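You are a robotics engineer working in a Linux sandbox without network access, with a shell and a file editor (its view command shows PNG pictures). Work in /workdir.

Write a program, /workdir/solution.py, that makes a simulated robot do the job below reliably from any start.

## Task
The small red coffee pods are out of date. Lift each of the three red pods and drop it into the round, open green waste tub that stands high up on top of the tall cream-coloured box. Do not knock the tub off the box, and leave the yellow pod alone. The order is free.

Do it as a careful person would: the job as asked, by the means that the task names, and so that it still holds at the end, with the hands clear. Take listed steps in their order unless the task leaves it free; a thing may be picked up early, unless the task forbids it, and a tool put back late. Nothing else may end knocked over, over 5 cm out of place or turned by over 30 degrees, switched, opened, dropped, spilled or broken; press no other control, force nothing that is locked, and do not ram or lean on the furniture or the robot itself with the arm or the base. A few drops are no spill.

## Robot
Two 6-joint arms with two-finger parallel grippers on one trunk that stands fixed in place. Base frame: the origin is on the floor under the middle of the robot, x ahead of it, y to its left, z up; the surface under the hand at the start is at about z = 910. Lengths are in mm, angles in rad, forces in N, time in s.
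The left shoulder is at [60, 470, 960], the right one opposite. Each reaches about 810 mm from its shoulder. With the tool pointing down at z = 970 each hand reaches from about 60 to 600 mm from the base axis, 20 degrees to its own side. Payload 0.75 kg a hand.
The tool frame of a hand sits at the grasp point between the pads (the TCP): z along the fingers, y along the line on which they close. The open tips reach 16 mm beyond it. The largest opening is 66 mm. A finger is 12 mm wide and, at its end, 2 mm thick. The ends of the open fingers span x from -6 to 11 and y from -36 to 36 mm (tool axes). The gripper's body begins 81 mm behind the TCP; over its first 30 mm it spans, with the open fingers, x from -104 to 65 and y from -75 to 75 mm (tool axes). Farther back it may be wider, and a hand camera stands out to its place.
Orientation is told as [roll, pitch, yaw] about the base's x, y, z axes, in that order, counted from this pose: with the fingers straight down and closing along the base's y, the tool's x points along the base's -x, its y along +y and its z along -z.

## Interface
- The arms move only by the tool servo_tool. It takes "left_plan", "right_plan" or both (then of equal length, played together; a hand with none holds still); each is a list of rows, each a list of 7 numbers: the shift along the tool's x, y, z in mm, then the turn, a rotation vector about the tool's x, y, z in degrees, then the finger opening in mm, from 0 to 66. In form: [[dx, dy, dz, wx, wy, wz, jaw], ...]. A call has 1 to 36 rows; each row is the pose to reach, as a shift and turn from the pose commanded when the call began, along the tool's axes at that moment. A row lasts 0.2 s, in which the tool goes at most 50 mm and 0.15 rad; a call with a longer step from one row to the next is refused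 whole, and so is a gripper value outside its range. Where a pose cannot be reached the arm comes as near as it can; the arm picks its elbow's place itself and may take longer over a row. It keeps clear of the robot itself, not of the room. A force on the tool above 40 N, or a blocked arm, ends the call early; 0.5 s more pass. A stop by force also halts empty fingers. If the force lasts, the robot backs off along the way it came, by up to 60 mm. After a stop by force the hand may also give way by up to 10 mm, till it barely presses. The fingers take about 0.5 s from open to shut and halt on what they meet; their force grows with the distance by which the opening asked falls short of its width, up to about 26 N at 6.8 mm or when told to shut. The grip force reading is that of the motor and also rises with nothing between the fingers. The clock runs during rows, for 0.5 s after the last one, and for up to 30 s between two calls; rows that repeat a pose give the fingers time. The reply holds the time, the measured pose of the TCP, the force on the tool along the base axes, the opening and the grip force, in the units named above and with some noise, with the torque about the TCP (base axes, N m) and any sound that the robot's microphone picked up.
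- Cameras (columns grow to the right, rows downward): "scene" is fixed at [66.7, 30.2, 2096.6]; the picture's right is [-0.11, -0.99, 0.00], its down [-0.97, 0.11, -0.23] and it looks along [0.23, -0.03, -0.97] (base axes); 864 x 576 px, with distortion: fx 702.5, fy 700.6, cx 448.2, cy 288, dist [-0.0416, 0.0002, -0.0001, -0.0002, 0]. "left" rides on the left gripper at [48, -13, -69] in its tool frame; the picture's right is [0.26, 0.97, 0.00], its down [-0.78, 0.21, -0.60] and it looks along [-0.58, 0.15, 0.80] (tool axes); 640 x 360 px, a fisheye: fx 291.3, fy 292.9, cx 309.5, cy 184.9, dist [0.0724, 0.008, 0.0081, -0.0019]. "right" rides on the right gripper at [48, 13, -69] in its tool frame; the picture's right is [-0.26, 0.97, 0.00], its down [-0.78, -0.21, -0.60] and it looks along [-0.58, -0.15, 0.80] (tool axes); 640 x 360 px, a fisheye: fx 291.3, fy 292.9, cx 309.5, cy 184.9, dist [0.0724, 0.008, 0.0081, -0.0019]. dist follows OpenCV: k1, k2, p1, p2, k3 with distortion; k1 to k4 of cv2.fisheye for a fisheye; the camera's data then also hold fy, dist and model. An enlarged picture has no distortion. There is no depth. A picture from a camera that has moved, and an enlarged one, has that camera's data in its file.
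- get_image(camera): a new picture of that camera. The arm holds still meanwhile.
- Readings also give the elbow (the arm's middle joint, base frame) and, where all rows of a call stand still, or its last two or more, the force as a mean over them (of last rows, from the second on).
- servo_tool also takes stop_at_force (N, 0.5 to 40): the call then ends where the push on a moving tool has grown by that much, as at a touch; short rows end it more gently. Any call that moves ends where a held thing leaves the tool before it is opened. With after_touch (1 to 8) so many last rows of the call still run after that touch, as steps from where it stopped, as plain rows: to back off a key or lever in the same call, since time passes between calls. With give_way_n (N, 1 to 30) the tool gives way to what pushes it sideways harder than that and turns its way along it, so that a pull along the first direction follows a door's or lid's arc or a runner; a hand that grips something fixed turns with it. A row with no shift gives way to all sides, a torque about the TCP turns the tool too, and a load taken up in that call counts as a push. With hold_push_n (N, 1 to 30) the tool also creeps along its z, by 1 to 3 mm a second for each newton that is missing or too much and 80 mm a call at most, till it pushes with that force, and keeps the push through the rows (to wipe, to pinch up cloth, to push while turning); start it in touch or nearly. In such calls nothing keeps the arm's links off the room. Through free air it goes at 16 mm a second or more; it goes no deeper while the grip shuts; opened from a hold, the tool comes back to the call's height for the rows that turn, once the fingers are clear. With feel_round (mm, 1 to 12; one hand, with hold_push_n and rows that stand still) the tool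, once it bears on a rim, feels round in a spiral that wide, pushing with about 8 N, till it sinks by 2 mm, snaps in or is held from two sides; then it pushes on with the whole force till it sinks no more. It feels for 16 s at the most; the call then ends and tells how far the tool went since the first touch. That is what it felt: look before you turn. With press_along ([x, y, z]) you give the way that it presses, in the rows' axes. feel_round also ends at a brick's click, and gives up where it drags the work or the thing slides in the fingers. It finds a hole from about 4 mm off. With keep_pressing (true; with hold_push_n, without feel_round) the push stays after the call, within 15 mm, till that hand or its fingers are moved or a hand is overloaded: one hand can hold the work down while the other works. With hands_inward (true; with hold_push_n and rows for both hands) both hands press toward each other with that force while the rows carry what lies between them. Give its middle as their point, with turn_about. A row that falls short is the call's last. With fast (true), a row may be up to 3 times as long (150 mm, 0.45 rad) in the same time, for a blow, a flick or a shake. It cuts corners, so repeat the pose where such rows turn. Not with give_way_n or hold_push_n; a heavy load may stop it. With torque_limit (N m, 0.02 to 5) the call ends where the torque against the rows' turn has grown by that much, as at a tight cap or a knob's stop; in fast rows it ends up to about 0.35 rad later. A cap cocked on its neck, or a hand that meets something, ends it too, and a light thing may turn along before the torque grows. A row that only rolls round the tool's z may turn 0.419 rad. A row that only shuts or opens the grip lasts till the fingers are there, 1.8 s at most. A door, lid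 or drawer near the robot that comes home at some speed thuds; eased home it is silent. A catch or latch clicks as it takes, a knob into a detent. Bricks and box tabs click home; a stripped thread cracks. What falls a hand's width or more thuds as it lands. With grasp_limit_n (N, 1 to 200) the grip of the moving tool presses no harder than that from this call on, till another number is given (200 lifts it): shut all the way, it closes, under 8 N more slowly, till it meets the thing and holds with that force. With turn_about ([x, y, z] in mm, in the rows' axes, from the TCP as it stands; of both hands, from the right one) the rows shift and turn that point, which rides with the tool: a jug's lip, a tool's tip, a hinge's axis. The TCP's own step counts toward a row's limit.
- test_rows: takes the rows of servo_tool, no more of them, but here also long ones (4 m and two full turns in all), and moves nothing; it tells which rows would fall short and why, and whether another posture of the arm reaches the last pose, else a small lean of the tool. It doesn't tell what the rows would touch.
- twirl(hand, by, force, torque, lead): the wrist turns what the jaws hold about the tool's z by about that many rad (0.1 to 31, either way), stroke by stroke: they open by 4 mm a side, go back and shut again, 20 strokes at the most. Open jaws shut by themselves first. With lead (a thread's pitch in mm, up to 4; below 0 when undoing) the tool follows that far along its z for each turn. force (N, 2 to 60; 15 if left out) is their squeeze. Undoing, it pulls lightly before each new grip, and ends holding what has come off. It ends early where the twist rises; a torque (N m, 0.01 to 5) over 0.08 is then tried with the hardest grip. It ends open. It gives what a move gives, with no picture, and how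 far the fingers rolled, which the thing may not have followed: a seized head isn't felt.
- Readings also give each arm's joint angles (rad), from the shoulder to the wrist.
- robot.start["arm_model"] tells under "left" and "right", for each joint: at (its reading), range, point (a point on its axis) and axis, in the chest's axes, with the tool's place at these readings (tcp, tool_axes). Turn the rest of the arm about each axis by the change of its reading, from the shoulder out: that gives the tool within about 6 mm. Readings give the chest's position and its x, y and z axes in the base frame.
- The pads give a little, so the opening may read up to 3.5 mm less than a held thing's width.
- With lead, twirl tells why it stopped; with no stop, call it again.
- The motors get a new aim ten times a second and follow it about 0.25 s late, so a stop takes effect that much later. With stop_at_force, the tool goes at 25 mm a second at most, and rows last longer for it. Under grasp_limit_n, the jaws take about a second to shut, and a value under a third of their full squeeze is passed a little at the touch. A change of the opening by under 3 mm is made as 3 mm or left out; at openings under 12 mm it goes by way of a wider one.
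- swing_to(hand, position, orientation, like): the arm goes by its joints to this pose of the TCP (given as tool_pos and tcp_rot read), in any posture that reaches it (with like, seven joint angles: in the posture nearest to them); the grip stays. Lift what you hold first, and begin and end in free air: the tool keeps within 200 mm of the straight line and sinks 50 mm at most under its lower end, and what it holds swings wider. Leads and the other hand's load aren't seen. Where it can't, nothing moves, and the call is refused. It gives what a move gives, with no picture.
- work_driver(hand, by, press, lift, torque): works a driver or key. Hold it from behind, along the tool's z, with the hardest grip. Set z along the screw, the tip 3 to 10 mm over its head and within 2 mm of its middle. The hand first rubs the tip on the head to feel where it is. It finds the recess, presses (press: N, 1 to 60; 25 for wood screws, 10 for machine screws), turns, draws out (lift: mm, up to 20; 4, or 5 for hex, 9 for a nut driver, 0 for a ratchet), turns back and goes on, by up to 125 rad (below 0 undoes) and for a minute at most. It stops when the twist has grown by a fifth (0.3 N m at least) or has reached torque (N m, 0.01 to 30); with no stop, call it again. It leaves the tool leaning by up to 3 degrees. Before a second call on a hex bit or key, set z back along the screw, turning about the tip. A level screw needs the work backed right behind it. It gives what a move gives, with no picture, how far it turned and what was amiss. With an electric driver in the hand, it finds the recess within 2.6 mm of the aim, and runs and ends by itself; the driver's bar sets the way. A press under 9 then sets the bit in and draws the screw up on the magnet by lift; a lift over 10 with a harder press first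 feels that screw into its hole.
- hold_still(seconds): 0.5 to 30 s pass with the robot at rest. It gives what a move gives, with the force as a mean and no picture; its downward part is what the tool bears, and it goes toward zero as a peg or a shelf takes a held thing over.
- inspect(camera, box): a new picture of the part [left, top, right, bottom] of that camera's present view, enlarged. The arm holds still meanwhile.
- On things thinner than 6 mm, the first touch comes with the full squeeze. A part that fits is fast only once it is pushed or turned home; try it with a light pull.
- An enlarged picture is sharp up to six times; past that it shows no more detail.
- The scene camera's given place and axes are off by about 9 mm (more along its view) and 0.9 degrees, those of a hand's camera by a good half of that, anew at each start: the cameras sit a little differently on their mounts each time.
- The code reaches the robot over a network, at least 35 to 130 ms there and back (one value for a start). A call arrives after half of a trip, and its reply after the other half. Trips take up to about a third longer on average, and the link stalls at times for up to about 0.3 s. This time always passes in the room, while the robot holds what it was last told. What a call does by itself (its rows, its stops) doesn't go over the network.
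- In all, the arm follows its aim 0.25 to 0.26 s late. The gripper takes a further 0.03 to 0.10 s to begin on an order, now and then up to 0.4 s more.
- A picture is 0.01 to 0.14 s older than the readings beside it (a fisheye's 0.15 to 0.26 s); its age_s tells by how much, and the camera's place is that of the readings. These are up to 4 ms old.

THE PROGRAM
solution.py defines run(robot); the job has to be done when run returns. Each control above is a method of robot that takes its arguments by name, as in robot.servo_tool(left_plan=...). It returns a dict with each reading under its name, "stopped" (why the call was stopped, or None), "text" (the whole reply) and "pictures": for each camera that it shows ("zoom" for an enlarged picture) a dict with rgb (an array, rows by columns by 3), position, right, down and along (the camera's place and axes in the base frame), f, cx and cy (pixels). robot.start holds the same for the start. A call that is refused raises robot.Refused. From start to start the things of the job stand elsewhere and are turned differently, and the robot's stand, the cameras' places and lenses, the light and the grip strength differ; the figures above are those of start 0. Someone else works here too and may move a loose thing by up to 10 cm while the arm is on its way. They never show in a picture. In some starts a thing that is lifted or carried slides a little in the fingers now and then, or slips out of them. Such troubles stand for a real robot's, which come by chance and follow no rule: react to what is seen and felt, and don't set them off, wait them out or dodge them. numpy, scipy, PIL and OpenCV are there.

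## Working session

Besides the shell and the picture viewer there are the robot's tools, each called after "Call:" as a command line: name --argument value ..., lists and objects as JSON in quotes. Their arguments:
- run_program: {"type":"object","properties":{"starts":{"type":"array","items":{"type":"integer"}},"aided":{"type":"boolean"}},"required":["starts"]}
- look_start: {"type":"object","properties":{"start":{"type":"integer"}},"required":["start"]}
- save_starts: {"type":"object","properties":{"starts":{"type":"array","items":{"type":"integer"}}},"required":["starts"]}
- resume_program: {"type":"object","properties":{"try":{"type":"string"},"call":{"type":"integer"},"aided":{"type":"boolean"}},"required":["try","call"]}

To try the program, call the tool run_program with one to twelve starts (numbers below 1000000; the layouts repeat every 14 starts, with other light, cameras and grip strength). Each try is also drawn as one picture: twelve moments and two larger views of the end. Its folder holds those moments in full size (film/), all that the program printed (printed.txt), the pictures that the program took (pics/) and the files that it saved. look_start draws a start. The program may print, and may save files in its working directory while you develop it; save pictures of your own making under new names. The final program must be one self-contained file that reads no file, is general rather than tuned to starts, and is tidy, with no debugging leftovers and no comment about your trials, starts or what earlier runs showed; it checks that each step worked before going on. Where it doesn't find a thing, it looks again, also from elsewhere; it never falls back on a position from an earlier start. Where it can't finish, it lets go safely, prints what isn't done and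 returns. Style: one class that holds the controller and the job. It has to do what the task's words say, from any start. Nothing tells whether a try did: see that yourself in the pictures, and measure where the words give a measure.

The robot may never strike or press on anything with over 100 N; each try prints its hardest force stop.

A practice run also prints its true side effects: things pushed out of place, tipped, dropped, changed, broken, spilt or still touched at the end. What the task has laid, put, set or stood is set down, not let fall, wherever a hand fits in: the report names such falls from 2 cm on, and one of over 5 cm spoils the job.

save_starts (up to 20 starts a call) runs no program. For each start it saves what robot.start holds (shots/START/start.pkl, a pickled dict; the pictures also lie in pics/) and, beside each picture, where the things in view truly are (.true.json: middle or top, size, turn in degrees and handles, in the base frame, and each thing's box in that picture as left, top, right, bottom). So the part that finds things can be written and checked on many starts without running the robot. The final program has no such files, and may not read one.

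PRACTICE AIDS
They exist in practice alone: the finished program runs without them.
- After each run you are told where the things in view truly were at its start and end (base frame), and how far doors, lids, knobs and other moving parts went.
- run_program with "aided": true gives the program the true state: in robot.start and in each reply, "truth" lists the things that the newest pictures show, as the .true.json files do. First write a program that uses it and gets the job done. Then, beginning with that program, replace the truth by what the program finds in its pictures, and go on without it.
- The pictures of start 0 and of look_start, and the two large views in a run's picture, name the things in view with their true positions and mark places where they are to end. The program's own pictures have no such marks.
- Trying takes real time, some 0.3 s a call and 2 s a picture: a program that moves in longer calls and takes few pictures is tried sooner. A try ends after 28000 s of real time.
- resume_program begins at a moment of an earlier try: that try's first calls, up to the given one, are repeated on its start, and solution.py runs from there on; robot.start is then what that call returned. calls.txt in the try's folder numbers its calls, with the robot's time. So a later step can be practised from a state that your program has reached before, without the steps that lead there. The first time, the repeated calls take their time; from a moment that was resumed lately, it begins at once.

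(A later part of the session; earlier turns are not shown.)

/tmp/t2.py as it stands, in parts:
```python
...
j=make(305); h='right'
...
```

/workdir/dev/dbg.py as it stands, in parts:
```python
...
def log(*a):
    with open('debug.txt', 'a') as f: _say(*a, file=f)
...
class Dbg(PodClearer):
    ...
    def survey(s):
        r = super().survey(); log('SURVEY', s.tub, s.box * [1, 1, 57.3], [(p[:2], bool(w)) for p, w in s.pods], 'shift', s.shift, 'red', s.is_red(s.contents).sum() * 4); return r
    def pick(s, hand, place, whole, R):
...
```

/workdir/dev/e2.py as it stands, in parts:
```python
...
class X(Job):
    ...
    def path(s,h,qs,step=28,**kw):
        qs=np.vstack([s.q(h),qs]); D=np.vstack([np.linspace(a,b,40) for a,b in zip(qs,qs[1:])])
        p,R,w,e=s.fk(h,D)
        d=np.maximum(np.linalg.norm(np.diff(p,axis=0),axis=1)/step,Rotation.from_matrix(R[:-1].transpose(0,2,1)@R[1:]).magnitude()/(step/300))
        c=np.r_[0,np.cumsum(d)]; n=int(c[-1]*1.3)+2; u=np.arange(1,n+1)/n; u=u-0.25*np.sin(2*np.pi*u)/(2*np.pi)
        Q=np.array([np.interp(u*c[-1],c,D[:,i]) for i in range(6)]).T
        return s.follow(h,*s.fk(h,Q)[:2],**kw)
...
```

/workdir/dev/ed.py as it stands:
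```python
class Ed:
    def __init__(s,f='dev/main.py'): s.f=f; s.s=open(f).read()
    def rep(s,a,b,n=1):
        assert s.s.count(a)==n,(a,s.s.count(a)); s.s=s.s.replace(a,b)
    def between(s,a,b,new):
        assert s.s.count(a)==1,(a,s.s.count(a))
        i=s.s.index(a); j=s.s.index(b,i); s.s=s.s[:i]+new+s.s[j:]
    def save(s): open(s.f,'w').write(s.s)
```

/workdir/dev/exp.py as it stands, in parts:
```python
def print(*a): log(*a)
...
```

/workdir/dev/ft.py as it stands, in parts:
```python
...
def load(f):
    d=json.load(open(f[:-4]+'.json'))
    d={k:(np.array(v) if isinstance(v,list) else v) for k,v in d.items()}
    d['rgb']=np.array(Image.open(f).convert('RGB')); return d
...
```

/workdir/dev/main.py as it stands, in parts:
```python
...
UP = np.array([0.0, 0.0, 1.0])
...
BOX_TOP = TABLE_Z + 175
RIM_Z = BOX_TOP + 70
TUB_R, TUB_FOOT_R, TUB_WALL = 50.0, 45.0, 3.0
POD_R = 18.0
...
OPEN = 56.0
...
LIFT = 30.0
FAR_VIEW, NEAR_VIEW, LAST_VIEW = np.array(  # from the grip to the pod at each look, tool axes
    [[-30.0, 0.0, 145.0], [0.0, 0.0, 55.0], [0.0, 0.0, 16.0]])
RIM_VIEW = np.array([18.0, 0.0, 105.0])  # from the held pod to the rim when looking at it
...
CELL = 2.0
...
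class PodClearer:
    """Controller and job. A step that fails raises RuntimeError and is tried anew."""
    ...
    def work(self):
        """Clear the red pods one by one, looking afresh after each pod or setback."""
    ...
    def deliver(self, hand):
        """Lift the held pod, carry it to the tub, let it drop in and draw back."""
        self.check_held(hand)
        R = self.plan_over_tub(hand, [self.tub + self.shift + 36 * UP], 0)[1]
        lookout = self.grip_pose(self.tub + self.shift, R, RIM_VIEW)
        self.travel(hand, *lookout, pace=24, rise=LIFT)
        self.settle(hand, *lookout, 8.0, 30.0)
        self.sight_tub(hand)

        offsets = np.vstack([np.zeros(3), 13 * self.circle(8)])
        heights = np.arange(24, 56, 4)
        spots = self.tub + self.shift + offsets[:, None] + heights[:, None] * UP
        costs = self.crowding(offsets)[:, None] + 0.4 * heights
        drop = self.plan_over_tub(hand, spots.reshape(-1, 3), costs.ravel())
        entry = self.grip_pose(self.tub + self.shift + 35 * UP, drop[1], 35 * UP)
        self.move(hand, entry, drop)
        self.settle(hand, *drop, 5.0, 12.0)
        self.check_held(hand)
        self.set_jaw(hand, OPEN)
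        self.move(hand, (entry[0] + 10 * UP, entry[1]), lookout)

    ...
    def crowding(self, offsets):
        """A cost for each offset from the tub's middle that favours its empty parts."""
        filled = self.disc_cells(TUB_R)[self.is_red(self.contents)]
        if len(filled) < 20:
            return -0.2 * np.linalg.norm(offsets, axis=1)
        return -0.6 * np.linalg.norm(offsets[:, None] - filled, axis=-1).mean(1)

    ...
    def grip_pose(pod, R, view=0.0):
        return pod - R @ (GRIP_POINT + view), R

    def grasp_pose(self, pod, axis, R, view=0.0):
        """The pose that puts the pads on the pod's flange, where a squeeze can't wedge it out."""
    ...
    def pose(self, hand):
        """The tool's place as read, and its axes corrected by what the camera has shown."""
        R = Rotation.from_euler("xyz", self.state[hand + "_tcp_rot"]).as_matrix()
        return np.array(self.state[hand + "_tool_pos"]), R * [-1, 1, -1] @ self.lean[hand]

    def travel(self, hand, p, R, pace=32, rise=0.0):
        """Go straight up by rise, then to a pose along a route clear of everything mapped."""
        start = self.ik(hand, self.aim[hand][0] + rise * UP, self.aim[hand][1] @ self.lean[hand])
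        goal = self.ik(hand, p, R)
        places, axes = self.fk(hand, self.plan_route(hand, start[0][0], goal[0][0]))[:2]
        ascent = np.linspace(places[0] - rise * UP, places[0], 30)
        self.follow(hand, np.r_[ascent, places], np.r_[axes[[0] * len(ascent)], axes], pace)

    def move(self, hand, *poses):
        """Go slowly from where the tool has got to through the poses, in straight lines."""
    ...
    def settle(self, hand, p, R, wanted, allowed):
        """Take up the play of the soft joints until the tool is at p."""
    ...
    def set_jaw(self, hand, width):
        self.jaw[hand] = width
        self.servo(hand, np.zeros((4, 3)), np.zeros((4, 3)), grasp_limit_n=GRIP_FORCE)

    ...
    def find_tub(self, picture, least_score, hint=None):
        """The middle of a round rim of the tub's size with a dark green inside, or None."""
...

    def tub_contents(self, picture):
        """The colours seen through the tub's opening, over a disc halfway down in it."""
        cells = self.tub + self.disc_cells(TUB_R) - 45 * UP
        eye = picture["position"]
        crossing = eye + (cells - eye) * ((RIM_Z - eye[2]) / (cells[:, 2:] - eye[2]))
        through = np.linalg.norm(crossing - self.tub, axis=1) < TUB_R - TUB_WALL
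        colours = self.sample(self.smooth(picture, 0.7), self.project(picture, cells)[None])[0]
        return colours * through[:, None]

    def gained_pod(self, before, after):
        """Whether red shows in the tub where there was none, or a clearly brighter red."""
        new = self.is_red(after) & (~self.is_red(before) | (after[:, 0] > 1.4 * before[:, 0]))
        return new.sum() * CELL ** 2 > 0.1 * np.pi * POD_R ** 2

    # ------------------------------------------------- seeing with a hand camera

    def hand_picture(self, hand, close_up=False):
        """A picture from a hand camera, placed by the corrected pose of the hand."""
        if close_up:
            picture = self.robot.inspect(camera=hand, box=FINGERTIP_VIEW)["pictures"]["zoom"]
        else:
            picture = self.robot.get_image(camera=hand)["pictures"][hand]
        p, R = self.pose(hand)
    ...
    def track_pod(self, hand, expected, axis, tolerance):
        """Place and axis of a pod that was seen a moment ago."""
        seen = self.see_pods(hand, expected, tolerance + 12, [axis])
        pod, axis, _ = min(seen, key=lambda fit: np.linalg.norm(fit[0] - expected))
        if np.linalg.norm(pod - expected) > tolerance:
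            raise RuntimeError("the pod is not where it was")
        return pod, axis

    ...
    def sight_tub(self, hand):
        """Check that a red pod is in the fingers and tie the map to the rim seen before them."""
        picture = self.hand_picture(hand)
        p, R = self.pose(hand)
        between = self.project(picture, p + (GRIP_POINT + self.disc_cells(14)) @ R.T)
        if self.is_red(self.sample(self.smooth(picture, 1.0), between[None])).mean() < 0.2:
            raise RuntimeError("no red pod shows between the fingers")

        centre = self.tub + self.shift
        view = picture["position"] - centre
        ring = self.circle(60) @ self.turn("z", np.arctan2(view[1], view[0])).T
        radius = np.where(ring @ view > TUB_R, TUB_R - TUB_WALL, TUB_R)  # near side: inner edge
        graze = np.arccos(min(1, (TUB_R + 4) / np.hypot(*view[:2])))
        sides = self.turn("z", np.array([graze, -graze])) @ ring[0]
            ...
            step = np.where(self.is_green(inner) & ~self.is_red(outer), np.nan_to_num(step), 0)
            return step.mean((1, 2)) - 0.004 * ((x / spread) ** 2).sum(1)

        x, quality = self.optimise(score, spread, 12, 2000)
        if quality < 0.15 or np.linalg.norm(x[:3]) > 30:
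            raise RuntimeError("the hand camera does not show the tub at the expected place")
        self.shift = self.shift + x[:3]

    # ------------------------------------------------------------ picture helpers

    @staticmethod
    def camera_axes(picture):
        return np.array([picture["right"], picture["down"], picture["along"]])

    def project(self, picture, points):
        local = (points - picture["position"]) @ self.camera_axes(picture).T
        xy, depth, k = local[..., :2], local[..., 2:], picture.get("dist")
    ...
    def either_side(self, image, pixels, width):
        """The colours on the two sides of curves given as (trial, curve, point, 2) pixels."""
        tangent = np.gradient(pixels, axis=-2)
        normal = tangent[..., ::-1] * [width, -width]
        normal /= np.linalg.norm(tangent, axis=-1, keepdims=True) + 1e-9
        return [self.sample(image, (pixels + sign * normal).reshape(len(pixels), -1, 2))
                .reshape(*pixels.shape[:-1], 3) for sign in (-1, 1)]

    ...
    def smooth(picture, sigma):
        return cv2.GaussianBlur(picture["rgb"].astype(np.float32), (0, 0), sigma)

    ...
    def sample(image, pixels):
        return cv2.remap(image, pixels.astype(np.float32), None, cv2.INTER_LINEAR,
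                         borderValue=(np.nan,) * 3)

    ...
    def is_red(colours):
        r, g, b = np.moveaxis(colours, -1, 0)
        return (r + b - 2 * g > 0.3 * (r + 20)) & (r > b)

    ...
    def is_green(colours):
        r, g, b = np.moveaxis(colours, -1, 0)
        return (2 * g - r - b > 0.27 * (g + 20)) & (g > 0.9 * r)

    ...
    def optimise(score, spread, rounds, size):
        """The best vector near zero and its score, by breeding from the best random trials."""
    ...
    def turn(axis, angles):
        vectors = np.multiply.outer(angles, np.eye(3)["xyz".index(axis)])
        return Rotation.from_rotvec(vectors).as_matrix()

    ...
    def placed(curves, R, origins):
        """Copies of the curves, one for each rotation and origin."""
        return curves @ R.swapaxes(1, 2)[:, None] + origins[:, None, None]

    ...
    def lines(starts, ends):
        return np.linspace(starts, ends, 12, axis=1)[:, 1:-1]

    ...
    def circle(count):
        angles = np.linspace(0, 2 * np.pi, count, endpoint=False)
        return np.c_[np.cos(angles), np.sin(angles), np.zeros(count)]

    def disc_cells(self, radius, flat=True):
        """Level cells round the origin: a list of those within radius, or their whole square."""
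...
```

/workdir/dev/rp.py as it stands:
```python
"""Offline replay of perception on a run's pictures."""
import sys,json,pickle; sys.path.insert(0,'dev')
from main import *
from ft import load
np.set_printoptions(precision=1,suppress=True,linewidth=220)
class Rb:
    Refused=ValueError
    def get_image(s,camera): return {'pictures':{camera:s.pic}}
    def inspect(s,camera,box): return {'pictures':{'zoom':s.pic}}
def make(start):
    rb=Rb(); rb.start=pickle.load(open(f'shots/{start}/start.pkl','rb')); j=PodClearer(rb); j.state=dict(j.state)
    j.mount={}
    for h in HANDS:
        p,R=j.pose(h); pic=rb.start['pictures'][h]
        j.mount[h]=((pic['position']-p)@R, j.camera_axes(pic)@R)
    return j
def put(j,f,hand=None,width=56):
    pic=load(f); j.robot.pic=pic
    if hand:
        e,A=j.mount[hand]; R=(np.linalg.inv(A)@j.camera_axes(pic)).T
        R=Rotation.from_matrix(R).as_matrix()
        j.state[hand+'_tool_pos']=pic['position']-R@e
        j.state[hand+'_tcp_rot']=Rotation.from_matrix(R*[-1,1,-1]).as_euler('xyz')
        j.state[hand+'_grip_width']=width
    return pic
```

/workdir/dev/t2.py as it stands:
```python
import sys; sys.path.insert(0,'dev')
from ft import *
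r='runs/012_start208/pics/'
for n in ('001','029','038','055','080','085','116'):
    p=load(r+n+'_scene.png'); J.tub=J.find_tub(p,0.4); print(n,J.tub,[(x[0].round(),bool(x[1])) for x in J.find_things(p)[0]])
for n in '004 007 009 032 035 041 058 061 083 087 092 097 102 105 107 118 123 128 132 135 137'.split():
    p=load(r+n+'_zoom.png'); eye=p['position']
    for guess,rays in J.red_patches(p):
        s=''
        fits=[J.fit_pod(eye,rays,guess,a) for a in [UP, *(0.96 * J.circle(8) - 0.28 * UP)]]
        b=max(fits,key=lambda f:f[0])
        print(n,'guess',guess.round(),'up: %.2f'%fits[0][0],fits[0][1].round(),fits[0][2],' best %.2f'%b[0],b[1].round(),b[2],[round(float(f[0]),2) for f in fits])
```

View /tmp/m.png

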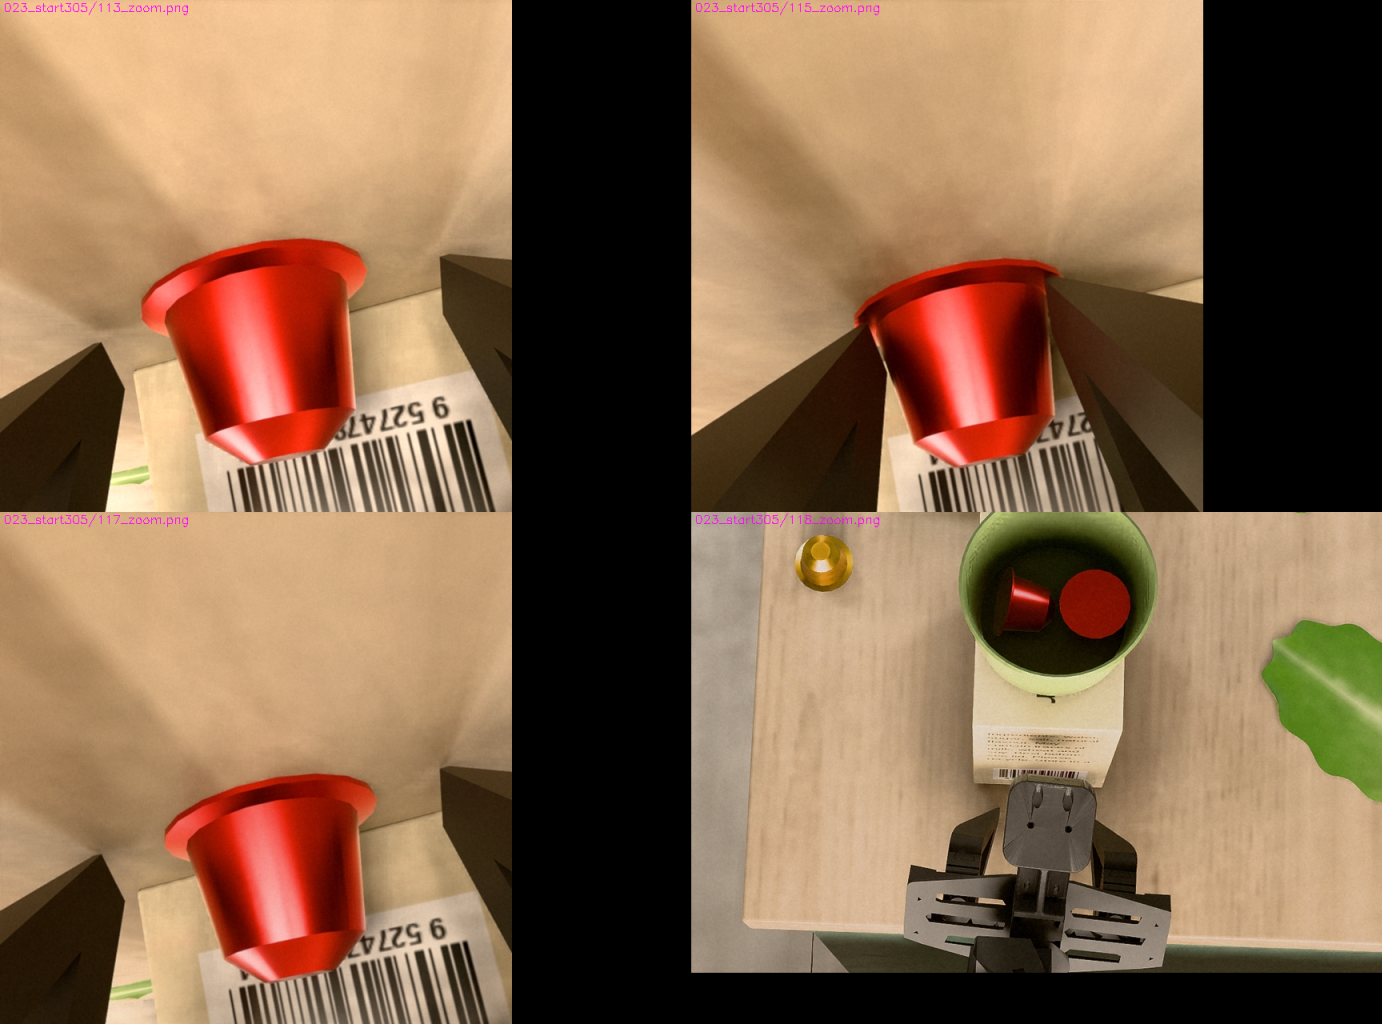

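```bash
cd /workdir && cat > dev/tr.py <<'EOF'
"""Rim fit: how well it comes back to the same tub from shifted guesses and cropped pictures."""
import sys,glob,pickle; sys.path.insert(0,'dev')
from rp import *
from multiprocessing import Pool
J=PodClearer.__new__(PodClearer)
def fit(picture,centre,unseen,crop=0,self=J):
    picture=dict(picture,rgb=picture['rgb'][crop:],cy=picture['cy']-crop)
    view = picture["position"] - centre
    ring = self.circle(60) @ self.turn("z", np.arctan2(view[1], view[0])).T
    radius = np.where(ring @ view > TUB_R, TUB_R - TUB_WALL, TUB_R)
    graze = np.arccos(min(1, (TUB_R + 4) / np.hypot(*view[:2])))
    sides = self.turn("z", np.array([graze, -graze])) @ ring[0]
    walls = self.lines(TUB_R * sides, TUB_FOOT_R * sides - (RIM_Z - BOX_TOP) * UP)
    edges = np.vstack([(radius[:, None] * ring).reshape(6, 10, 3), [walls[0, ::-1], walls[1]]])
    spread = np.array([10, 10, 8, 0.04, 0.04])
    def steps(x,width):
        tilt = Rotation.from_rotvec(np.c_[x[:, 3:], np.zeros(len(x))]).as_matrix()
        pixels = self.project(picture, self.placed(edges, tilt, centre + x[:, :3]))
        outer, inner = self.either_side(self.smooth(picture, width / 2), pixels, width)
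        step = np.tanh(np.linalg.norm(np.log((inner + 20) / (outer + 20)), axis=-1) / 0.35)
        return step*(self.is_green(inner) & ~self.is_red(outer))
    def score(x, progress):
        return np.nan_to_num(steps(x,6*0.2**progress),nan=unseen).mean((1, 2)) - 0.004 * ((x / spread) ** 2).sum(1)
    x,q=self.optimise(score, spread, 12, 2000)
    s=steps(x[None],1.2)[0]
    return centre+x[:3],q,np.isfinite(s[:6]).mean(),np.nanmean(s)
def cases():
    return [(f,pickle.load(open(f,'rb'))) for f in sorted(glob.glob('runs/*/tub*.pkl'))]
def one(a):
    f,d=a; rng=np.random.default_rng(len(f)+int(d['pose'][0][0])); c=d['tub']+d['shift']
    ref=fit(d['pic'],c,0.3); out=[]
    for crop in (0,25):
        g=ref[0]+rng.normal(size=3)*[9,9,5]
        out.append([[np.linalg.norm((r[0]-ref[0])[:2]),*r[1:]] for r in (fit(d['pic'],g,u,crop) for u in U)])
    return ref[1:],out
U=(0,0.3,0.45)
if __name__=='__main__':
    cv2.setNumThreads(1)
    with Pool(2) as p: res=p.map(one,cases())
    pickle.dump(res,open('/tmp/rimres.pkl','wb'))
    np.set_printoptions(precision=2)
    ref=np.array([r[0] for r in res]); print('ref quality/visible/mean pct 0,10,50',np.percentile(ref,[0,10,50],axis=0).T)
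    o=np.array([r[1] for r in res])
    for k,crop in enumerate((0,25)):
        for i,u in enumerate(U):
            e=o[:,k,i,0]; print('crop',crop,'unseen',u,'err 50/90/max',np.percentile(e,[50,90,100]),'n>8:',(e>8).sum(),'their seen-mean',np.sort(o[e>8,k,i,3]),'good min',o[e<=8,k,i,3].min().round(2))
EOF
cat >> /tmp/t2.py <<'EOF'
import pickle; pickle.dump(dict(pic=pic,pose=j.pose(h),tub=c,shift=np.zeros(3)),open('runs/019_start305/tub9.pkl','wb'))
from tr import fit
for u in (0,.3,.45): print(u,fit(pic,c,u))
EOF
python3 /tmp/t2.py | tail -3; time OMP_NUM_THREADS=1 python3 dev/tr.py
```

```text
0 (array([ 487. ,   12.2, 1146. ]), np.float64(0.30208136699266935), np.float64(1.0), np.float32(0.42366746))
0.3 (array([ 463.5,    0.9, 1151.1]), np.float64(0.4944572382698762), np.float64(0.7), np.float32(0.6559522))
0.45 (array([ 463.5,    0.8, 1151.1]), np.float64(0.5578495252510027), np.float64(0.7), np.float32(0.6520665))
ref quality/visible/mean pct 0,10,50 [[0.45 0.52 0.6 ]
 [0.53 0.72 1.  ]
 [0.53 0.61 0.69]]
crop 0 unseen 0 err 50/90/max [ 0.88  8.56 36.04] n>8: 7 their seen-mean [0.43 0.51 0.52 0.53 0.55 0.58 0.62] good min 0.39
crop 0 unseen 0.3 err 50/90/max [0.81 3.44 6.73] n>8: 0 their seen-mean [] good min 0.52
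crop 0 unseen 0.45 err 50/90/max [0.87 3.11 6.73] n>8: 0 their seen-mean [] good min 0.52
crop 25 unseen 0 err 50/90/max [ 5.76 20.36 33.61] n>8: 26 their seen-mean [0.47 0.48 0.49 0.49 0.49 0.51 0.51 0.51 0.54 0.55 0.55 0.55 0.57 0.57 0.59 0.6  0.64 0.65 0.66 0.68 0.7  0.71 0.72 0.73 0.76 0.82] good min 0.5
crop 25 unseen 0.3 err 50/90/max [ 2.64  8.51 19.18] n>8: 7 their seen-mean [0.57 0.62 0.68 0.69 0.7  0.72 0.73] good min 0.5
crop 25 unseen 0.45 err 50/90/max [ 2.26  7.94 17.67] n>8: 7 their seen-mean [0.58 0.66 0.68 0.7  0.72 0.85 0.85] good min 0.49
real	1m58.504s
user	3m2.773s
sys	0m29.882s
```

```bash
cd /workdir && python3 - <<'EOF'
import sys; sys.path.insert(0,'dev')
from ed import Ed
e=Ed()
e.between("""        def score(x, progress):
            width = 6 * 0.2 ** progress
""","""    # ------------------------------------------------------------ picture helpers""",
'''        def contrast(x, width):
            """How clearly each point of the outline shows; NaN outside the picture."""
            tilt = Rotation.from_rotvec(np.c_[x[:, 3:], np.zeros(len(x))]).as_matrix()
            pixels = self.project(picture, self.placed(edges, tilt, centre + x[:, :3]))
            outer, inner = self.either_side(self.smooth(picture, width / 2), pixels, width)
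            step = np.tanh(np.linalg.norm(np.log((inner + 20) / (outer + 20)), axis=-1) / 0.35)
            return step * (self.is_green(inner) & ~self.is_red(outer))

        def score(x, progress):
            steps = np.nan_to_num(contrast(x, 6 * 0.2 ** progress), nan=0.4)  # unseen is neutral
            return steps.mean((1, 2)) - 0.004 * ((x / spread) ** 2).sum(1)

        x = self.optimise(score, spread, 12, 2000)[0]
        steps, correction = contrast(x[None], 1.2), np.linalg.norm(x[:3])
        if np.isfinite(steps).mean() < 0.2 or np.nanmean(steps) < 0.35 or correction > 35:
            raise RuntimeError("the hand camera does not show the tub at the expected place")
        self.shift = self.shift + x[:3]
        return correction

''')
e.rep('''        """Check that a red pod is in the fingers and tie the map to the rim seen before them."""
''','''        """Check that a red pod is in the fingers and tie the map to the rim seen before them.

        Returns how far off the map was.
        """
''')
e.rep("""        lookout = self.grip_pose(self.tub + self.shift, R, RIM_VIEW)
        self.travel(hand, *lookout, pace=24, rise=LIFT)
        self.settle(hand, *lookout, 8.0, 30.0)
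        self.sight_tub(hand)
""","""        self.travel(hand, *self.grip_pose(self.tub + self.shift, R, RIM_VIEW), pace=24, rise=LIFT)
        for _ in range(3):
            lookout = self.grip_pose(self.tub + self.shift, R, RIM_VIEW)
            self.settle(hand, *lookout, 8.0, 30.0)
            if self.sight_tub(hand) < 14:
                break
        else:
            raise RuntimeError("the hand camera's views of the tub disagree")
""")
e.between('''    def tub_contents(self, picture):''','''    # ------------------------------------------------- seeing with a hand camera''',
'''    def tub_contents(self, picture):
        """The brightness of what is red in the tub, over a level plane halfway down in it."""
        cells = self.tub + self.disc_cells(TUB_R, flat=False) - 45 * UP
        eye = picture["position"]
        crossing = eye + (cells - eye) * ((RIM_Z - eye[2]) / (cells[..., 2:] - eye[2]))
        through = np.linalg.norm(crossing - self.tub, axis=-1) < TUB_R - TUB_WALL
        colours = self.sample(self.smooth(picture, 0.7), self.project(picture, cells))
        return np.where(through & self.is_red(colours), colours[..., 0], 0)

    @staticmethod
    def gained_pod(before, after):
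        """Whether red shows in the tub where there was none, or a clearly brighter red."""
        new = after > 1.4 * cv2.dilate(before, np.ones((3, 3)))
        return new.sum() * CELL ** 2 > 0.1 * np.pi * POD_R ** 2

''')
e.rep("filled = self.disc_cells(TUB_R)[self.is_red(self.contents)]","filled = self.disc_cells(TUB_R, flat=False)[self.contents > 0]")
e.save()
d=Ed('dev/dbg.py'); d.rep("s.is_red(s.contents).sum() * 4","(s.contents > 0).sum() * 4"); d.save()
EOF
cat > /tmp/t5.py <<'EOF'
import sys,glob,os; sys.path.insert(0,'dev')
from rp import *
j=make(305); G=[];N=[]
for r in sorted(glob.glob('runs/01[239]_start*')):
    al=sorted(glob.glob(r+'/pics/*.png')); prev=None; rim=False; out=[]
    for f in al[3:]:
        n=int(os.path.basename(f)[:3])
        if 'left' in f or 'right' in f: rim=True
        if 'scene' not in f or f.replace('%03d_'%n,'%03d_'%(n-1)).replace('scene','zoom') in al: continue
        pic=load(f); j.tub=j.find_tub(pic,.45)
        if j.tub is None: continue
        c=j.tub_contents(pic)
        if prev is not None:
            a=(c>1.4*cv2.dilate(prev,np.ones((3,3)))).sum()*4; b=(c>1.4*prev).sum()*4
            (G if rim else N).append((int(a),int(b),r[5:]))
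        prev=c; rim=False
print('after a drop',len(G),sorted(G)[:9]); print('no drop',len(N),sorted(N)[-5:])
EOF
python3 /tmp/t5.py; awk 'length>100' dev/main.py
```

```text
after a drop 123 [(0, 4, '012_start210'), (0, 16, '012_start200'), (0, 16, '012_start200'), (0, 16, '013_start217'), (0, 16, '019_start305'), (0, 28, '012_start200'), (0, 28, '012_start200'), (0, 36, '012_start200'), (0, 52, '012_start200')]
no drop 61 [(0, 84, '012_start200'), (0, 92, '019_start306'), (4, 56, '019_start310'), (4, 60, '012_start200'), (76, 416, '019_start305')]
```

```bash
cd /workdir && sed -i "s/^print('after a drop'.*/print([g for g in sorted(G) if '012_start200' not in g[2]][:12])/" /tmp/t5.py && python3 /tmp/t5.py
cat > dev/exp2.py <<'EOF'
class Exp2(Dbg):
    def grip(s, hand, pod, axis, R):
        ahead = np.cross(R[:, 1], UP); out = []
        for deeper in (-3, 0, 3, 6):
            s.move(hand, s.grasp_pose(pod, axis, R, LAST_VIEW))
            pod, axis = s.track_pod(hand, pod, axis, 14)
            g = s.grasp_pose(pod + deeper * ahead, axis, R)
            s.move(hand, g); s.settle(hand, *g, 1.5, 5.0)
            before = s.track_pod(hand, pod, axis, 14)[0]; err = s.pose(hand)[0] - s.grasp_pose(before, axis, R)[0]
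            s.set_jaw(hand, 0.0); w = s.state[hand + '_grip_width']; s.set_jaw(hand, OPEN)
            pod, axis = s.track_pod(hand, before, axis, 14)
            out.append('%+.1f/%+.1f w%.1f d%+.1f' % (err @ ahead, err[2], w, (pod - before) @ ahead))
        log('DEPTH', hand[0], 't%.0f' % np.degrees(np.arccos(-R[2, 2])), 'ez%.0f' % s.eye[hand][2], ' | '.join(out))
        super().grip(hand, pod, axis, R)
def run(robot):
    open('debug.txt', 'w').close()
    Exp2(robot).work()
EOF
cat dev/main.py dev/dbg.py dev/exp2.py > solution.py; python3 -c "import solution"
```

```text
[(0, 4, '012_start210'), (0, 16, '013_start217'), (0, 16, '019_start305'), (344, 344, '019_start307'), (376, 648, '012_start202'), (444, 488, '013_start219'), (456, 832, '012_start203'), (476, 476, '012_start211'), (476, 764, '013_start214'), (480, 480, '012_start206'), (480, 480, '019_start311'), (488, 488, '019_start302')]
```

Call:
run_program --starts '[303,305,306,310]'

```text
start 303: the program ran to its end; ended at 1465 s after 875 calls; force stops 0; side effects: box plain flour was pushed out of place; picture: runs/024_start303/film.png
truly, at the start (base frame, mm): coffee pod middle [295.0, -15.0, 923.0], turned -169.0 degrees; food scraps tub middle [400.0, -60.0, 1120.0], turned 180.0 degrees; coffee pod middle [455.0, 29.0, 923.0], turned 172.0 degrees; coffee pod middle [328.0, 88.0, 923.0], turned -93.0 degrees; salad spinner crank middle [421.0, -490.0, 1061.0], turned to -0.0 degrees (shut 0.0, open 360.0); salad spinner lid middle [430.0, -489.0, 1045.0], turned to -0.0 degrees (shut 0.0, open 100.0); salad spinner basket middle [430.0, -490.0, 957.0], turned to 0.0 degrees (shut 0.0, open 360.0); salad spinner middle [430.0, -490.0, 973.0], turned -180.0 degrees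; lettuce leaf middle [403.0, -257.0, 911.0], its own corners [[453.0, -222.0, 911.0], [418.0, -197.0, 911.0], [339.0, -274.0, 911.0], [409.0, -321.0, 912.0]], 100% lying open; coffee mill crank middle [704.0, -520.0, 1146.0], turned to 0.0 degrees (shut 0.0, open 360.0)
truly, at the end (base frame, mm): coffee pod middle [505.0, -89.0, 923.0], turned -116.0 degrees; food scraps tub middle [548.0, -106.0, 1120.0], turned 169.0 degrees; coffee pod middle [526.0, -49.0, 923.0], turned 122.0 degrees; coffee pod middle [534.0, -94.0, 1103.0], turned 156.0 degrees; salad spinner crank middle [421.0, -490.0, 1061.0], turned to -0.0 degrees (shut 0.0, open 360.0); salad spinner lid middle [430.0, -489.0, 1045.0], turned to -0.0 degrees (shut 0.0, open 100.0); salad spinner basket middle [430.0, -490.0, 957.0], turned to 0.0 degrees (shut 0.0, open 360.0); salad spinner middle [430.0, -490.0, 973.0], turned -180.0 degrees; lettuce leaf middle [403.0, -257.0, 911.0], its own corners [[453.0, -222.0, 911.0], [418.0, -197.0, 911.0], [339.0, -274.0, 911.0], [409.0, -321.0, 912.0]], 100% lying open; coffee mill crank middle [704.0, -520.0, 1146.0], turned to 0.0 degrees (shut 0.0, open 360.0)
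truly, parts that move: salad spinner crank turns from 0 (shut) to 360 (open) degrees: -0 at the start, -0 to -0 on the way, -0 at the end; salad spinner lid turns from 0 (shut) to 100 (open) degrees: -0 at the start, -0 to -0 on the way, -0 at the end; salad spinner basket turns from 0 (shut) to 360 (open) degrees: 0 at the start, 0 to 0 on the way, 0 at the end; coffee mill crank turns from 0 (shut) to 360 (open) degrees: 0 at the start, 0 to 0 on the way, 0 at the end; fourth yellow food tub lid turns from 0 (shut) to 115 (open) degrees: -0 at the start, -0 to -0 on the way, -0 at the end
ld thing left the tool; the commanded pose is now the measured one
Looking again: stopped in row 1 (left hand): the held thing left the tool; the commanded pose is now the measured one
Looking again: stopped in row 5 (left hand): the held thing left the tool; the commanded pose is now the measured one
Looking again: stopped in row 4 (left hand): the held thing left the tool; the commanded pose is now the measured one
Looking again: stopped in row 5 (left hand): the held thing left the tool; the commanded pose is now the measured one
Looking again: the pod is not where it was
Looking again: stopped in row 6 (left hand): the held thing left the tool; the commanded pose is now the measured one
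Looking again: the hand does not get to its place
Looking again: stopped in row 5 (left hand): the held thing left the tool; the commanded pose is now the measured one
Looking again: stopped in row 1 (left hand): the held thing left the tool; the commanded pose is now the measured one
Looking again: stopped in row 5 (left hand): the held thing left the tool; the commanded pose is now the measured one
Looking again: stopped in row 4 (left hand): the held thing left the tool; the commanded pose is now the measured one
Looking again: the pod is not where it was
Looking again: the pod is not where it was
Looking again: stopped in row 1 (left hand): the held thing left the tool; the commanded pose is now the measured one
Looking again: stopped in row 4 (left hand): the held thing left the tool; the commanded pose is now the measured one
Looking again: stopped in row 1 (left hand): the held thing left the tool; the commanded pose is now the measured one
Looking again: stopped in row 1 (left hand): the held thing left the tool; the commanded pose is now the measured one
Looking again: stopped in row 5 (right hand): the held thing left the tool; the commanded pose is now the measured one
Pod 2 is in the tub.
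Looking again: stopped in row 1 (right hand): the held thing left the tool; the commanded pose is now the measured one
Looking again: the pod is not where it was
Looking again: there is no room to grip the pod
Looking again: there is no room to grip the pod
Looking again: there is no room to grip the pod
Looking again: there is no room to grip the pod
Looking again: there is no room to grip the pod
Looking again: there is no room to grip the pod
Looking again: there is no room to grip the pod
Not done: 2 of 3 red pods were seen to land in the tub and 2 are seen outside it.

start 305: the program ran to its end; ended at 1010 s after 694 calls; force stops 0; side effects: box plain flour was pushed out of place; sponge island was pushed out of place; picture: runs/024_start305/film.png
truly, at the start (base frame, mm): coffee pod middle [319.0, -72.0, 923.0], turned 34.0 degrees; food scraps tub middle [450.0, -10.0, 1120.0], turned 180.0 degrees; coffee pod middle [430.0, 117.0, 923.0], turned -78.0 degrees; coffee pod middle [327.0, -5.0, 923.0], turned 65.0 degrees; salad spinner crank middle [471.0, -440.0, 1061.0], turned to -0.0 degrees (shut 0.0, open 360.0); salad spinner lid middle [480.0, -439.0, 1045.0], turned to -0.0 degrees (shut 0.0, open 100.0); salad spinner basket middle [480.0, -440.0, 957.0], turned to 0.0 degrees (shut 0.0, open 360.0); salad spinner middle [480.0, -440.0, 973.0], turned -180.0 degrees; lettuce leaf middle [453.0, -207.0, 911.0], its own corners [[503.0, -172.0, 911.0], [468.0, -147.0, 911.0], [389.0, -224.0, 911.0], [459.0, -271.0, 912.0]], 100% lying open
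truly, at the end (base frame, mm): coffee pod middle [549.0, 8.0, 1102.0], turned 15.0 degrees; food scraps tub middle [560.0, -6.0, 1120.0], turned -177.0 degrees; coffee pod middle [565.0, -18.0, 1103.0], turned 131.0 degrees; coffee pod middle [510.0, -8.0, 923.0], turned 109.0 degrees; salad spinner crank middle [471.0, -440.0, 1061.0], turned to -0.0 degrees (shut 0.0, open 360.0); salad spinner lid middle [480.0, -439.0, 1045.0], turned to -0.0 degrees (shut 0.0, open 100.0); salad spinner basket middle [480.0, -440.0, 957.0], turned to 0.0 degrees (shut 0.0, open 360.0); salad spinner middle [480.0, -440.0, 973.0], turned -180.0 degrees; lettuce leaf middle [453.0, -207.0, 911.0], its own corners [[503.0, -172.0, 911.0], [468.0, -147.0, 911.0], [389.0, -224.0, 911.0], [459.0, -271.0, 912.0]], 100% lying open
truly, parts that move: salad spinner crank turns from 0 (shut) to 360 (open) degrees: -0 at the start, -0 to -0 on the way, -0 at the end; salad spinner lid turns from 0 (shut) to 100 (open) degrees: -0 at the start, -0 to -0 on the way, -0 at the end; salad spinner basket turns from 0 (shut) to 360 (open) degrees: 0 at the start, 0 to 0 on the way, 0 at the end; fourth yellow food tub lid turns from 0 (shut) to 115 (open) degrees: -0 at the start, -0 to -0 on the way, -0 at the end; coffee mill crank turns from 0 (shut) to 360 (open) degrees: 0 at the start, 0 to 0 on the way, 0 at the end
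Pod 1 is in the tub.
Looking again: stopped in row 1 (left hand): the held thing left the tool; the commanded pose is now the measured one
Pod 2 is in the tub.
Looking again: stopped in row 5 (right hand): the held thing left the tool; the commanded pose is now the measured one
Looking again: stopped in row 6 (right hand): the held thing left the tool; the commanded pose is now the measured one
Looking again: stopped in row 4 (right hand): the held thing left the tool; the commanded pose is now the measured one
Looking again: stopped in row 5 (right hand): the held thing left the tool; the commanded pose is now the measured one
Looking again: stopped in row 3 (left hand): the held thing left the tool; the commanded pose is now the measured one
Looking again: the pod is not where it was
Looking again: stopped in row 5 (right hand): the held thing left the tool; the commanded pose is now the measured one
Looking again: the pod is not where it was
Looking again: stopped in row 4 (right hand): the held thing left the tool; the commanded pose is now the measured one
Looking again: stopped in row 5 (right hand): the held thing left the tool; the commanded pose is now the measured one
Looking again: stopped in row 4 (left hand): the held thing left the tool; the commanded pose is now the measured one
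Not done: 2 of 3 red pods were seen to land in the tub and 1 are seen outside it.

start 306: the program ran to its end; ended at 611 s after 427 calls; force stops 0; side effects: none; picture: runs/024_start306/film.png
truly, at the start (base frame, mm): coffee pod middle [396.0, -29.0, 923.0], turned -18.0 degrees; food scraps tub middle [500.0, -10.0, 1120.0], turned 180.0 degrees; coffee pod middle [505.0, 130.0, 923.0], turned 137.0 degrees; coffee pod middle [439.0, 147.0, 923.0], turned 173.0 degrees; salad spinner crank middle [521.0, -440.0, 1061.0], turned to -0.0 degrees (shut 0.0, open 360.0); salad spinner lid middle [530.0, -439.0, 1045.0], turned to -0.0 degrees (shut 0.0, open 100.0); salad spinner basket middle [530.0, -440.0, 957.0], turned to 0.0 degrees (shut 0.0, open 360.0); salad spinner middle [530.0, -440.0, 973.0], turned -180.0 degrees; lettuce leaf middle [503.0, -207.0, 911.0], its own corners [[553.0, -172.0, 911.0], [518.0, -147.0, 911.0], [439.0, -224.0, 911.0], [509.0, -271.0, 912.0]], 100% lying open
truly, at the end (base frame, mm): coffee pod middle [509.0, -33.0, 1102.0], turned 160.0 degrees; food scraps tub middle [505.0, -10.0, 1120.0], turned -178.0 degrees; coffee pod middle [482.0, -10.0, 1102.0], turned 92.0 degrees; coffee pod middle [524.0, 3.0, 1102.0], turned -20.0 degrees; salad spinner crank middle [521.0, -440.0, 1061.0], turned to -0.0 degrees (shut 0.0, open 360.0); salad spinner lid middle [530.0, -439.0, 1045.0], turned to -0.0 degrees (shut 0.0, open 100.0); salad spinner basket middle [530.0, -440.0, 957.0], turned to 0.0 degrees (shut 0.0, open 360.0); salad spinner middle [530.0, -440.0, 973.0], turned -180.0 degrees; lettuce leaf middle [503.0, -207.0, 911.0], its own corners [[553.0, -172.0, 911.0], [518.0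, -147.0, 911.0], [439.0, -224.0, 911.0], [509.0, -271.0, 912.0]], 100% lying open
truly, parts that move: salad spinner crank turns from 0 (shut) to 360 (open) degrees: -0 at the start, -0 to -0 on the way, -0 at the end; salad spinner lid turns from 0 (shut) to 100 (open) degrees: -0 at the start, -0 to -0 on the way, -0 at the end; salad spinner basket turns from 0 (shut) to 360 (open) degrees: 0 at the start, 0 to 0 on the way, 0 at the end; fourth yellow food tub lid turns from 0 (shut) to 115 (open) degrees: -0 at the start, -0 to -0 on the way, -0 at the end
Looking again: the hand does not get to its place
Looking again: the hand camera shows no red pod near the expected place
Pod 1 is in the tub.
Looking again: the hand does not get to its place
Pod 2 is in the tub.
Looking again: the hand does not get to its place
Looking again: the pod is not where it was
Looking again: the hand does not get to its place
Pod 3 is in the tub.
Done: the three red pods are in the tub.

start 310: the program ran to its end; ended at 446 s after 286 calls; force stops 0; side effects: none; picture: runs/024_start310/film.png
truly, at the start (base frame, mm): coffee pod middle [347.0, -76.0, 923.0], turned -47.0 degrees; food scraps tub middle [450.0, -60.0, 1120.0], turned 180.0 degrees; coffee pod middle [479.0, 94.0, 923.0], turned 1.0 degrees; coffee pod middle [381.0, 105.0, 923.0], turned 88.0 degrees; salad spinner crank middle [471.0, -490.0, 1061.0], turned to -0.0 degrees (shut 0.0, open 360.0); salad spinner lid middle [480.0, -489.0, 1045.0], turned to -0.0 degrees (shut 0.0, open 100.0); salad spinner basket middle [480.0, -490.0, 957.0], turned to 0.0 degrees (shut 0.0, open 360.0); salad spinner middle [480.0, -490.0, 973.0], turned -180.0 degrees; lettuce leaf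 middle [453.0, -257.0, 911.0], its own corners [[503.0, -222.0, 911.0], [468.0, -197.0, 911.0], [389.0, -274.0, 911.0], [459.0, -321.0, 912.0]], 100% lying open
truly, at the end (base frame, mm): coffee pod middle [377.0, -82.0, 923.0], turned -44.0 degrees; food scraps tub middle [453.0, -71.0, 1120.0], turned -179.0 degrees; coffee pod middle [448.0, -51.0, 1102.0], turned 57.0 degrees; coffee pod middle [456.0, -84.0, 1102.0], turned 96.0 degrees; salad spinner crank middle [471.0, -490.0, 1061.0], turned to -0.0 degrees (shut 0.0, open 360.0); salad spinner lid middle [480.0, -489.0, 1045.0], turned to -0.0 degrees (shut 0.0, open 100.0); salad spinner basket middle [480.0, -490.0, 957.0], turned to 0.0 degrees (shut 0.0, open 360.0); salad spinner middle [480.0, -490.0, 973.0], turned -180.0 degrees; lettuce leaf middle [453.0, -257.0, 911.0], its own corners [[503.0, -222.0, 911.0], [468.0, -197.0, 911.0], [389.0, -274.0, 911.0], [459.0, -321.0, 912.0]], 100% lying open
truly, parts that move: salad spinner crank turns from 0 (shut) to 360 (open) degrees: -0 at the start, -0 to -0 on the way, -0 at the end; salad spinner lid turns from 0 (shut) to 100 (open) degrees: -0 at the start, -0 to -0 on the way, -0 at the end; salad spinner basket turns from 0 (shut) to 360 (open) degrees: 0 at the start, 0 to 0 on the way, 0 at the end
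Looking again: the hand camera shows no red pod near the expected place
Pod 1 is in the tub.
Looking again: stopped in row 5 (left hand): the held thing left the tool; the commanded pose is now the measured one
Looking again: stopped in row 5 (left hand): the held thing left the tool; the commanded pose is now the measured one
Pod 2 is in the tub.
Not done: 2 of 3 red pods were seen to land in the tub and 0 are seen outside it.
```

```bash
cd /workdir && cp dev/main.py solution.py; for r in runs/024*; do echo == $r; grep "DEPTH\|^GRIP\|left the tool" $r/debug.txt | sed 's/Looking again: stopped in/   SLIP/; s/(.*hand).*//; s/  */ /g; s/926.5//; s/heading/h/' | head -14 | cut -c1-130; done
```

```text
== runs/024_start303
DEPTH l t25 ez-64 -2.4/+0.6 w31.5 d+0.1 | +0.8/+1.1 w32.2 d+0.6 | +3.5/-0.7 w32.6 d+0.0 | +7.2/+0.3 w30.7 d-2.2
GRIP left [-68.8 153. 926.7] h -53 tilt 25 upright
DEPTH l t40 ez-64 -1.8/-0.2 w30.8 d+2.2 | +0.6/-0.9 w31.0 d+3.1 | +3.3/+1.0 w32.2 d+0.1 | +5.4/-0.9 w32.3 d-0.6
GRIP left [ 50. 85.9 926. ] h -98 tilt 40 upright
 SLIP row 4 
 SLIP row 1 
DEPTH l t45 ez-64 -2.2/-1.1 w30.9 d+0.3 | +1.5/+4.1 w28.4 d+2.5 | +4.0/-0.0 w32.0 d-0.4 | +6.4/+1.3 w31.8 d-0.8
GRIP left [-80. 35.1 924.7] h -15 tilt 45 upright
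 SLIP row 5 
DEPTH l t45 ez-64 -2.0/-1.4 w29.1 d+2.8 | +0.4/-1.2 w29.6 d+4.1 | +3.8/-0.3 w32.3 d+0.1 | +7.5/+1.5 w30.9 d+0.1
GRIP left [-67.7 28. ] h -7 tilt 45 upright
 SLIP row 4 
DEPTH l t50 ez-64 -1.5/-0.7 w27.2 d+4.2 | +1.6/+0.4 w31.0 d+0.4 | +4.4/+1.0 w32.9 d+0.0 | +6.4/+1.0 w31.5 d-0.2
GRIP left [-66.2 26.5 926.4] h -15 tilt 50 upright
== runs/024_start305
DEPTH l t30 ez-62 -2.7/-0.9 w31.0 d+0.9 | +1.0/-1.0 w32.5 d-0.1 | +3.0/-0.1 w32.2 d-0.1 | +6.3/-0.5 w31.0 d-1.8
GRIP left [-25.8 130.2 927.1] h -75 tilt 30 upright
DEPTH l t40 ez-62 -2.8/-0.7 w30.7 d+2.1 | +0.4/+0.2 w30.2 d+4.4 | +3.4/-0.3 w32.8 d-0.0 | +6.1/-0.4 w31.6 d-0.5
GRIP left [-125.4 1.9 927.2] h -30 tilt 40 upright
 SLIP row 1 
DEPTH r t30 ez-63 -1.8/+0.4 w31.6 d+0.9 | +0.3/-0.2 w32.2 d-0.1 | +3.6/-0.7 w32.8 d+0.2 | +6.4/+1.0 w28.7 d-1.7
GRIP right [-140.6 -68. 926.3] h 75 tilt 30 upright
DEPTH r t45 ez-63 -3.4/+0.8 w28.1 d+4.4 | +1.6/-0.3 w29.6 d+5.4 | +3.1/-1.0 w30.7 d+4.0 | +6.7/+0.7 w31.3 d+0.0
GRIP right [-86.6 -20.4 926. ] h 0 tilt 45 upright
 SLIP row 5 
DEPTH r t50 ez-63 -1.6/+0.2 w29.6 d+0.7 | +0.3/+3.7 w29.3 d+0.2 | +3.4/+1.4 w31.9 d-0.1 | +6.0/-1.3 w31.9 d-1.5
GRIP right [-85.9 -17.1 926. ] h 0 tilt 50 upright
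 SLIP row 6 
 SLIP row 4 
== runs/024_start306
DEPTH l t25 ez-65 -2.5/+0.1 w31.8 d+0.1 | +0.6/+0.6 w32.2 d+0.6 | +3.5/+0.4 w32.0 d+0.9 | +7.2/+1.2 w30.8 d-0.1
GRIP left [ 0.6 143.4 927. ] h -38 tilt 25 upright
DEPTH l t25 ez-65 -2.1/+0.2 w32.0 d+0.7 | -0.1/-0.4 w32.2 d+0.1 | +3.5/+1.3 w31.5 d+1.5 | +6.2/-0.6 w32.2 d-0.3
GRIP left [-113.3 148.4 926.9] h -53 tilt 25 upright
DEPTH l t30 ez-65 -2.0/-0.1 w32.0 d-0.2 | +1.7/+0.8 w32.0 d-0.1 | +4.7/+0.8 w31.8 d-0.4 | +6.4/-0.4 w32.0 d+0.6
GRIP left [ 0.3 142.9 926.6] h -45 tilt 30 upright
DEPTH l t30 ez-65 -1.6/-0.8 w32.0 d+0.2 | +0.9/+1.8 w31.2 d-0.1 | +3.3/+1.1 w31.5 d+1.4 | +5.7/+2.7 w32.2 d-0.5
GRIP left [ 4.5 141.8 ] h -90 tilt 30 upright
DEPTH l t45 ez-65 -3.1/-0.3 w27.5 d+7.2 | +0.9/+0.7 w27.2 d+7.7 | +4.4/+0.3 w32.5 d-0.5 | +6.3/-1.0 w32.2 d+0.2
GRIP left [-94.6 -11.4 925.9] h 0 tilt 45 upright
DEPTH r t45 ez-72 -1.5/+1.0 w29.2 d+2.5 | +0.8/+1.0 w32.0 d+0.4 | +4.4/+2.3 w31.5 d-1.2 | +7.0/-1.1 w32.2 d-0.1
GRIP right [-80.4 -25. ] h 7 tilt 45 upright
DEPTH r t45 ez-72 -3.5/-0.7 w29.2 d+2.0 | +0.7/-0.4 w32.0 d+0.1 | +3.5/-0.7 w33.0 d-0.3 | +7.1/+0.8 w32.0 d-0.2
GRIP right [-81.4 -24.5 926. ] h 15 tilt 45 upright
== runs/024_start310
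DEPTH l t30 ez-65 -1.7/-1.1 w32.2 d-0.4 | -0.0/+1.1 w31.9 d-0.2 | +3.1/-0.6 w32.5 d+0.2 | +5.5/-0.3 w32.5 d+0.2
GRIP left [-67.8 173.3 926.8] h -53 tilt 30 upright
DEPTH l t40 ez-65 -2.5/-0.6 w31.0 d+2.1 | +0.1/-0.8 w31.6 d+1.0 | +2.8/-0.5 w32.2 d+0.3 | +6.6/+0.3 w30.4 d-1.6
GRIP left [ -7.8 104.7 925.6] h -75 tilt 40 upright
 SLIP row 5 
DEPTH l t45 ez-65 -2.8/-0.5 w28.1 d+7.1 | +0.5/-0.2 w29.9 d+5.2 | +3.7/-0.3 w31.9 d-2.2 | +7.5/+0.2 w31.6 d+0.1
GRIP left [-99.2 -12.7 926.2] h -7 tilt 45 upright
 SLIP row 5 
DEPTH l t45 ez-65 -3.8/-0.8 w27.0 d+7.1 | -0.6/+0.2 w29.9 d+3.4 | +3.2/-0.2 w32.5 d-1.8 | +6.0/-0.7 w32.5 d+0.7
GRIP left [ 5.1 65.1 926.4] h -75 tilt 45 upright
```

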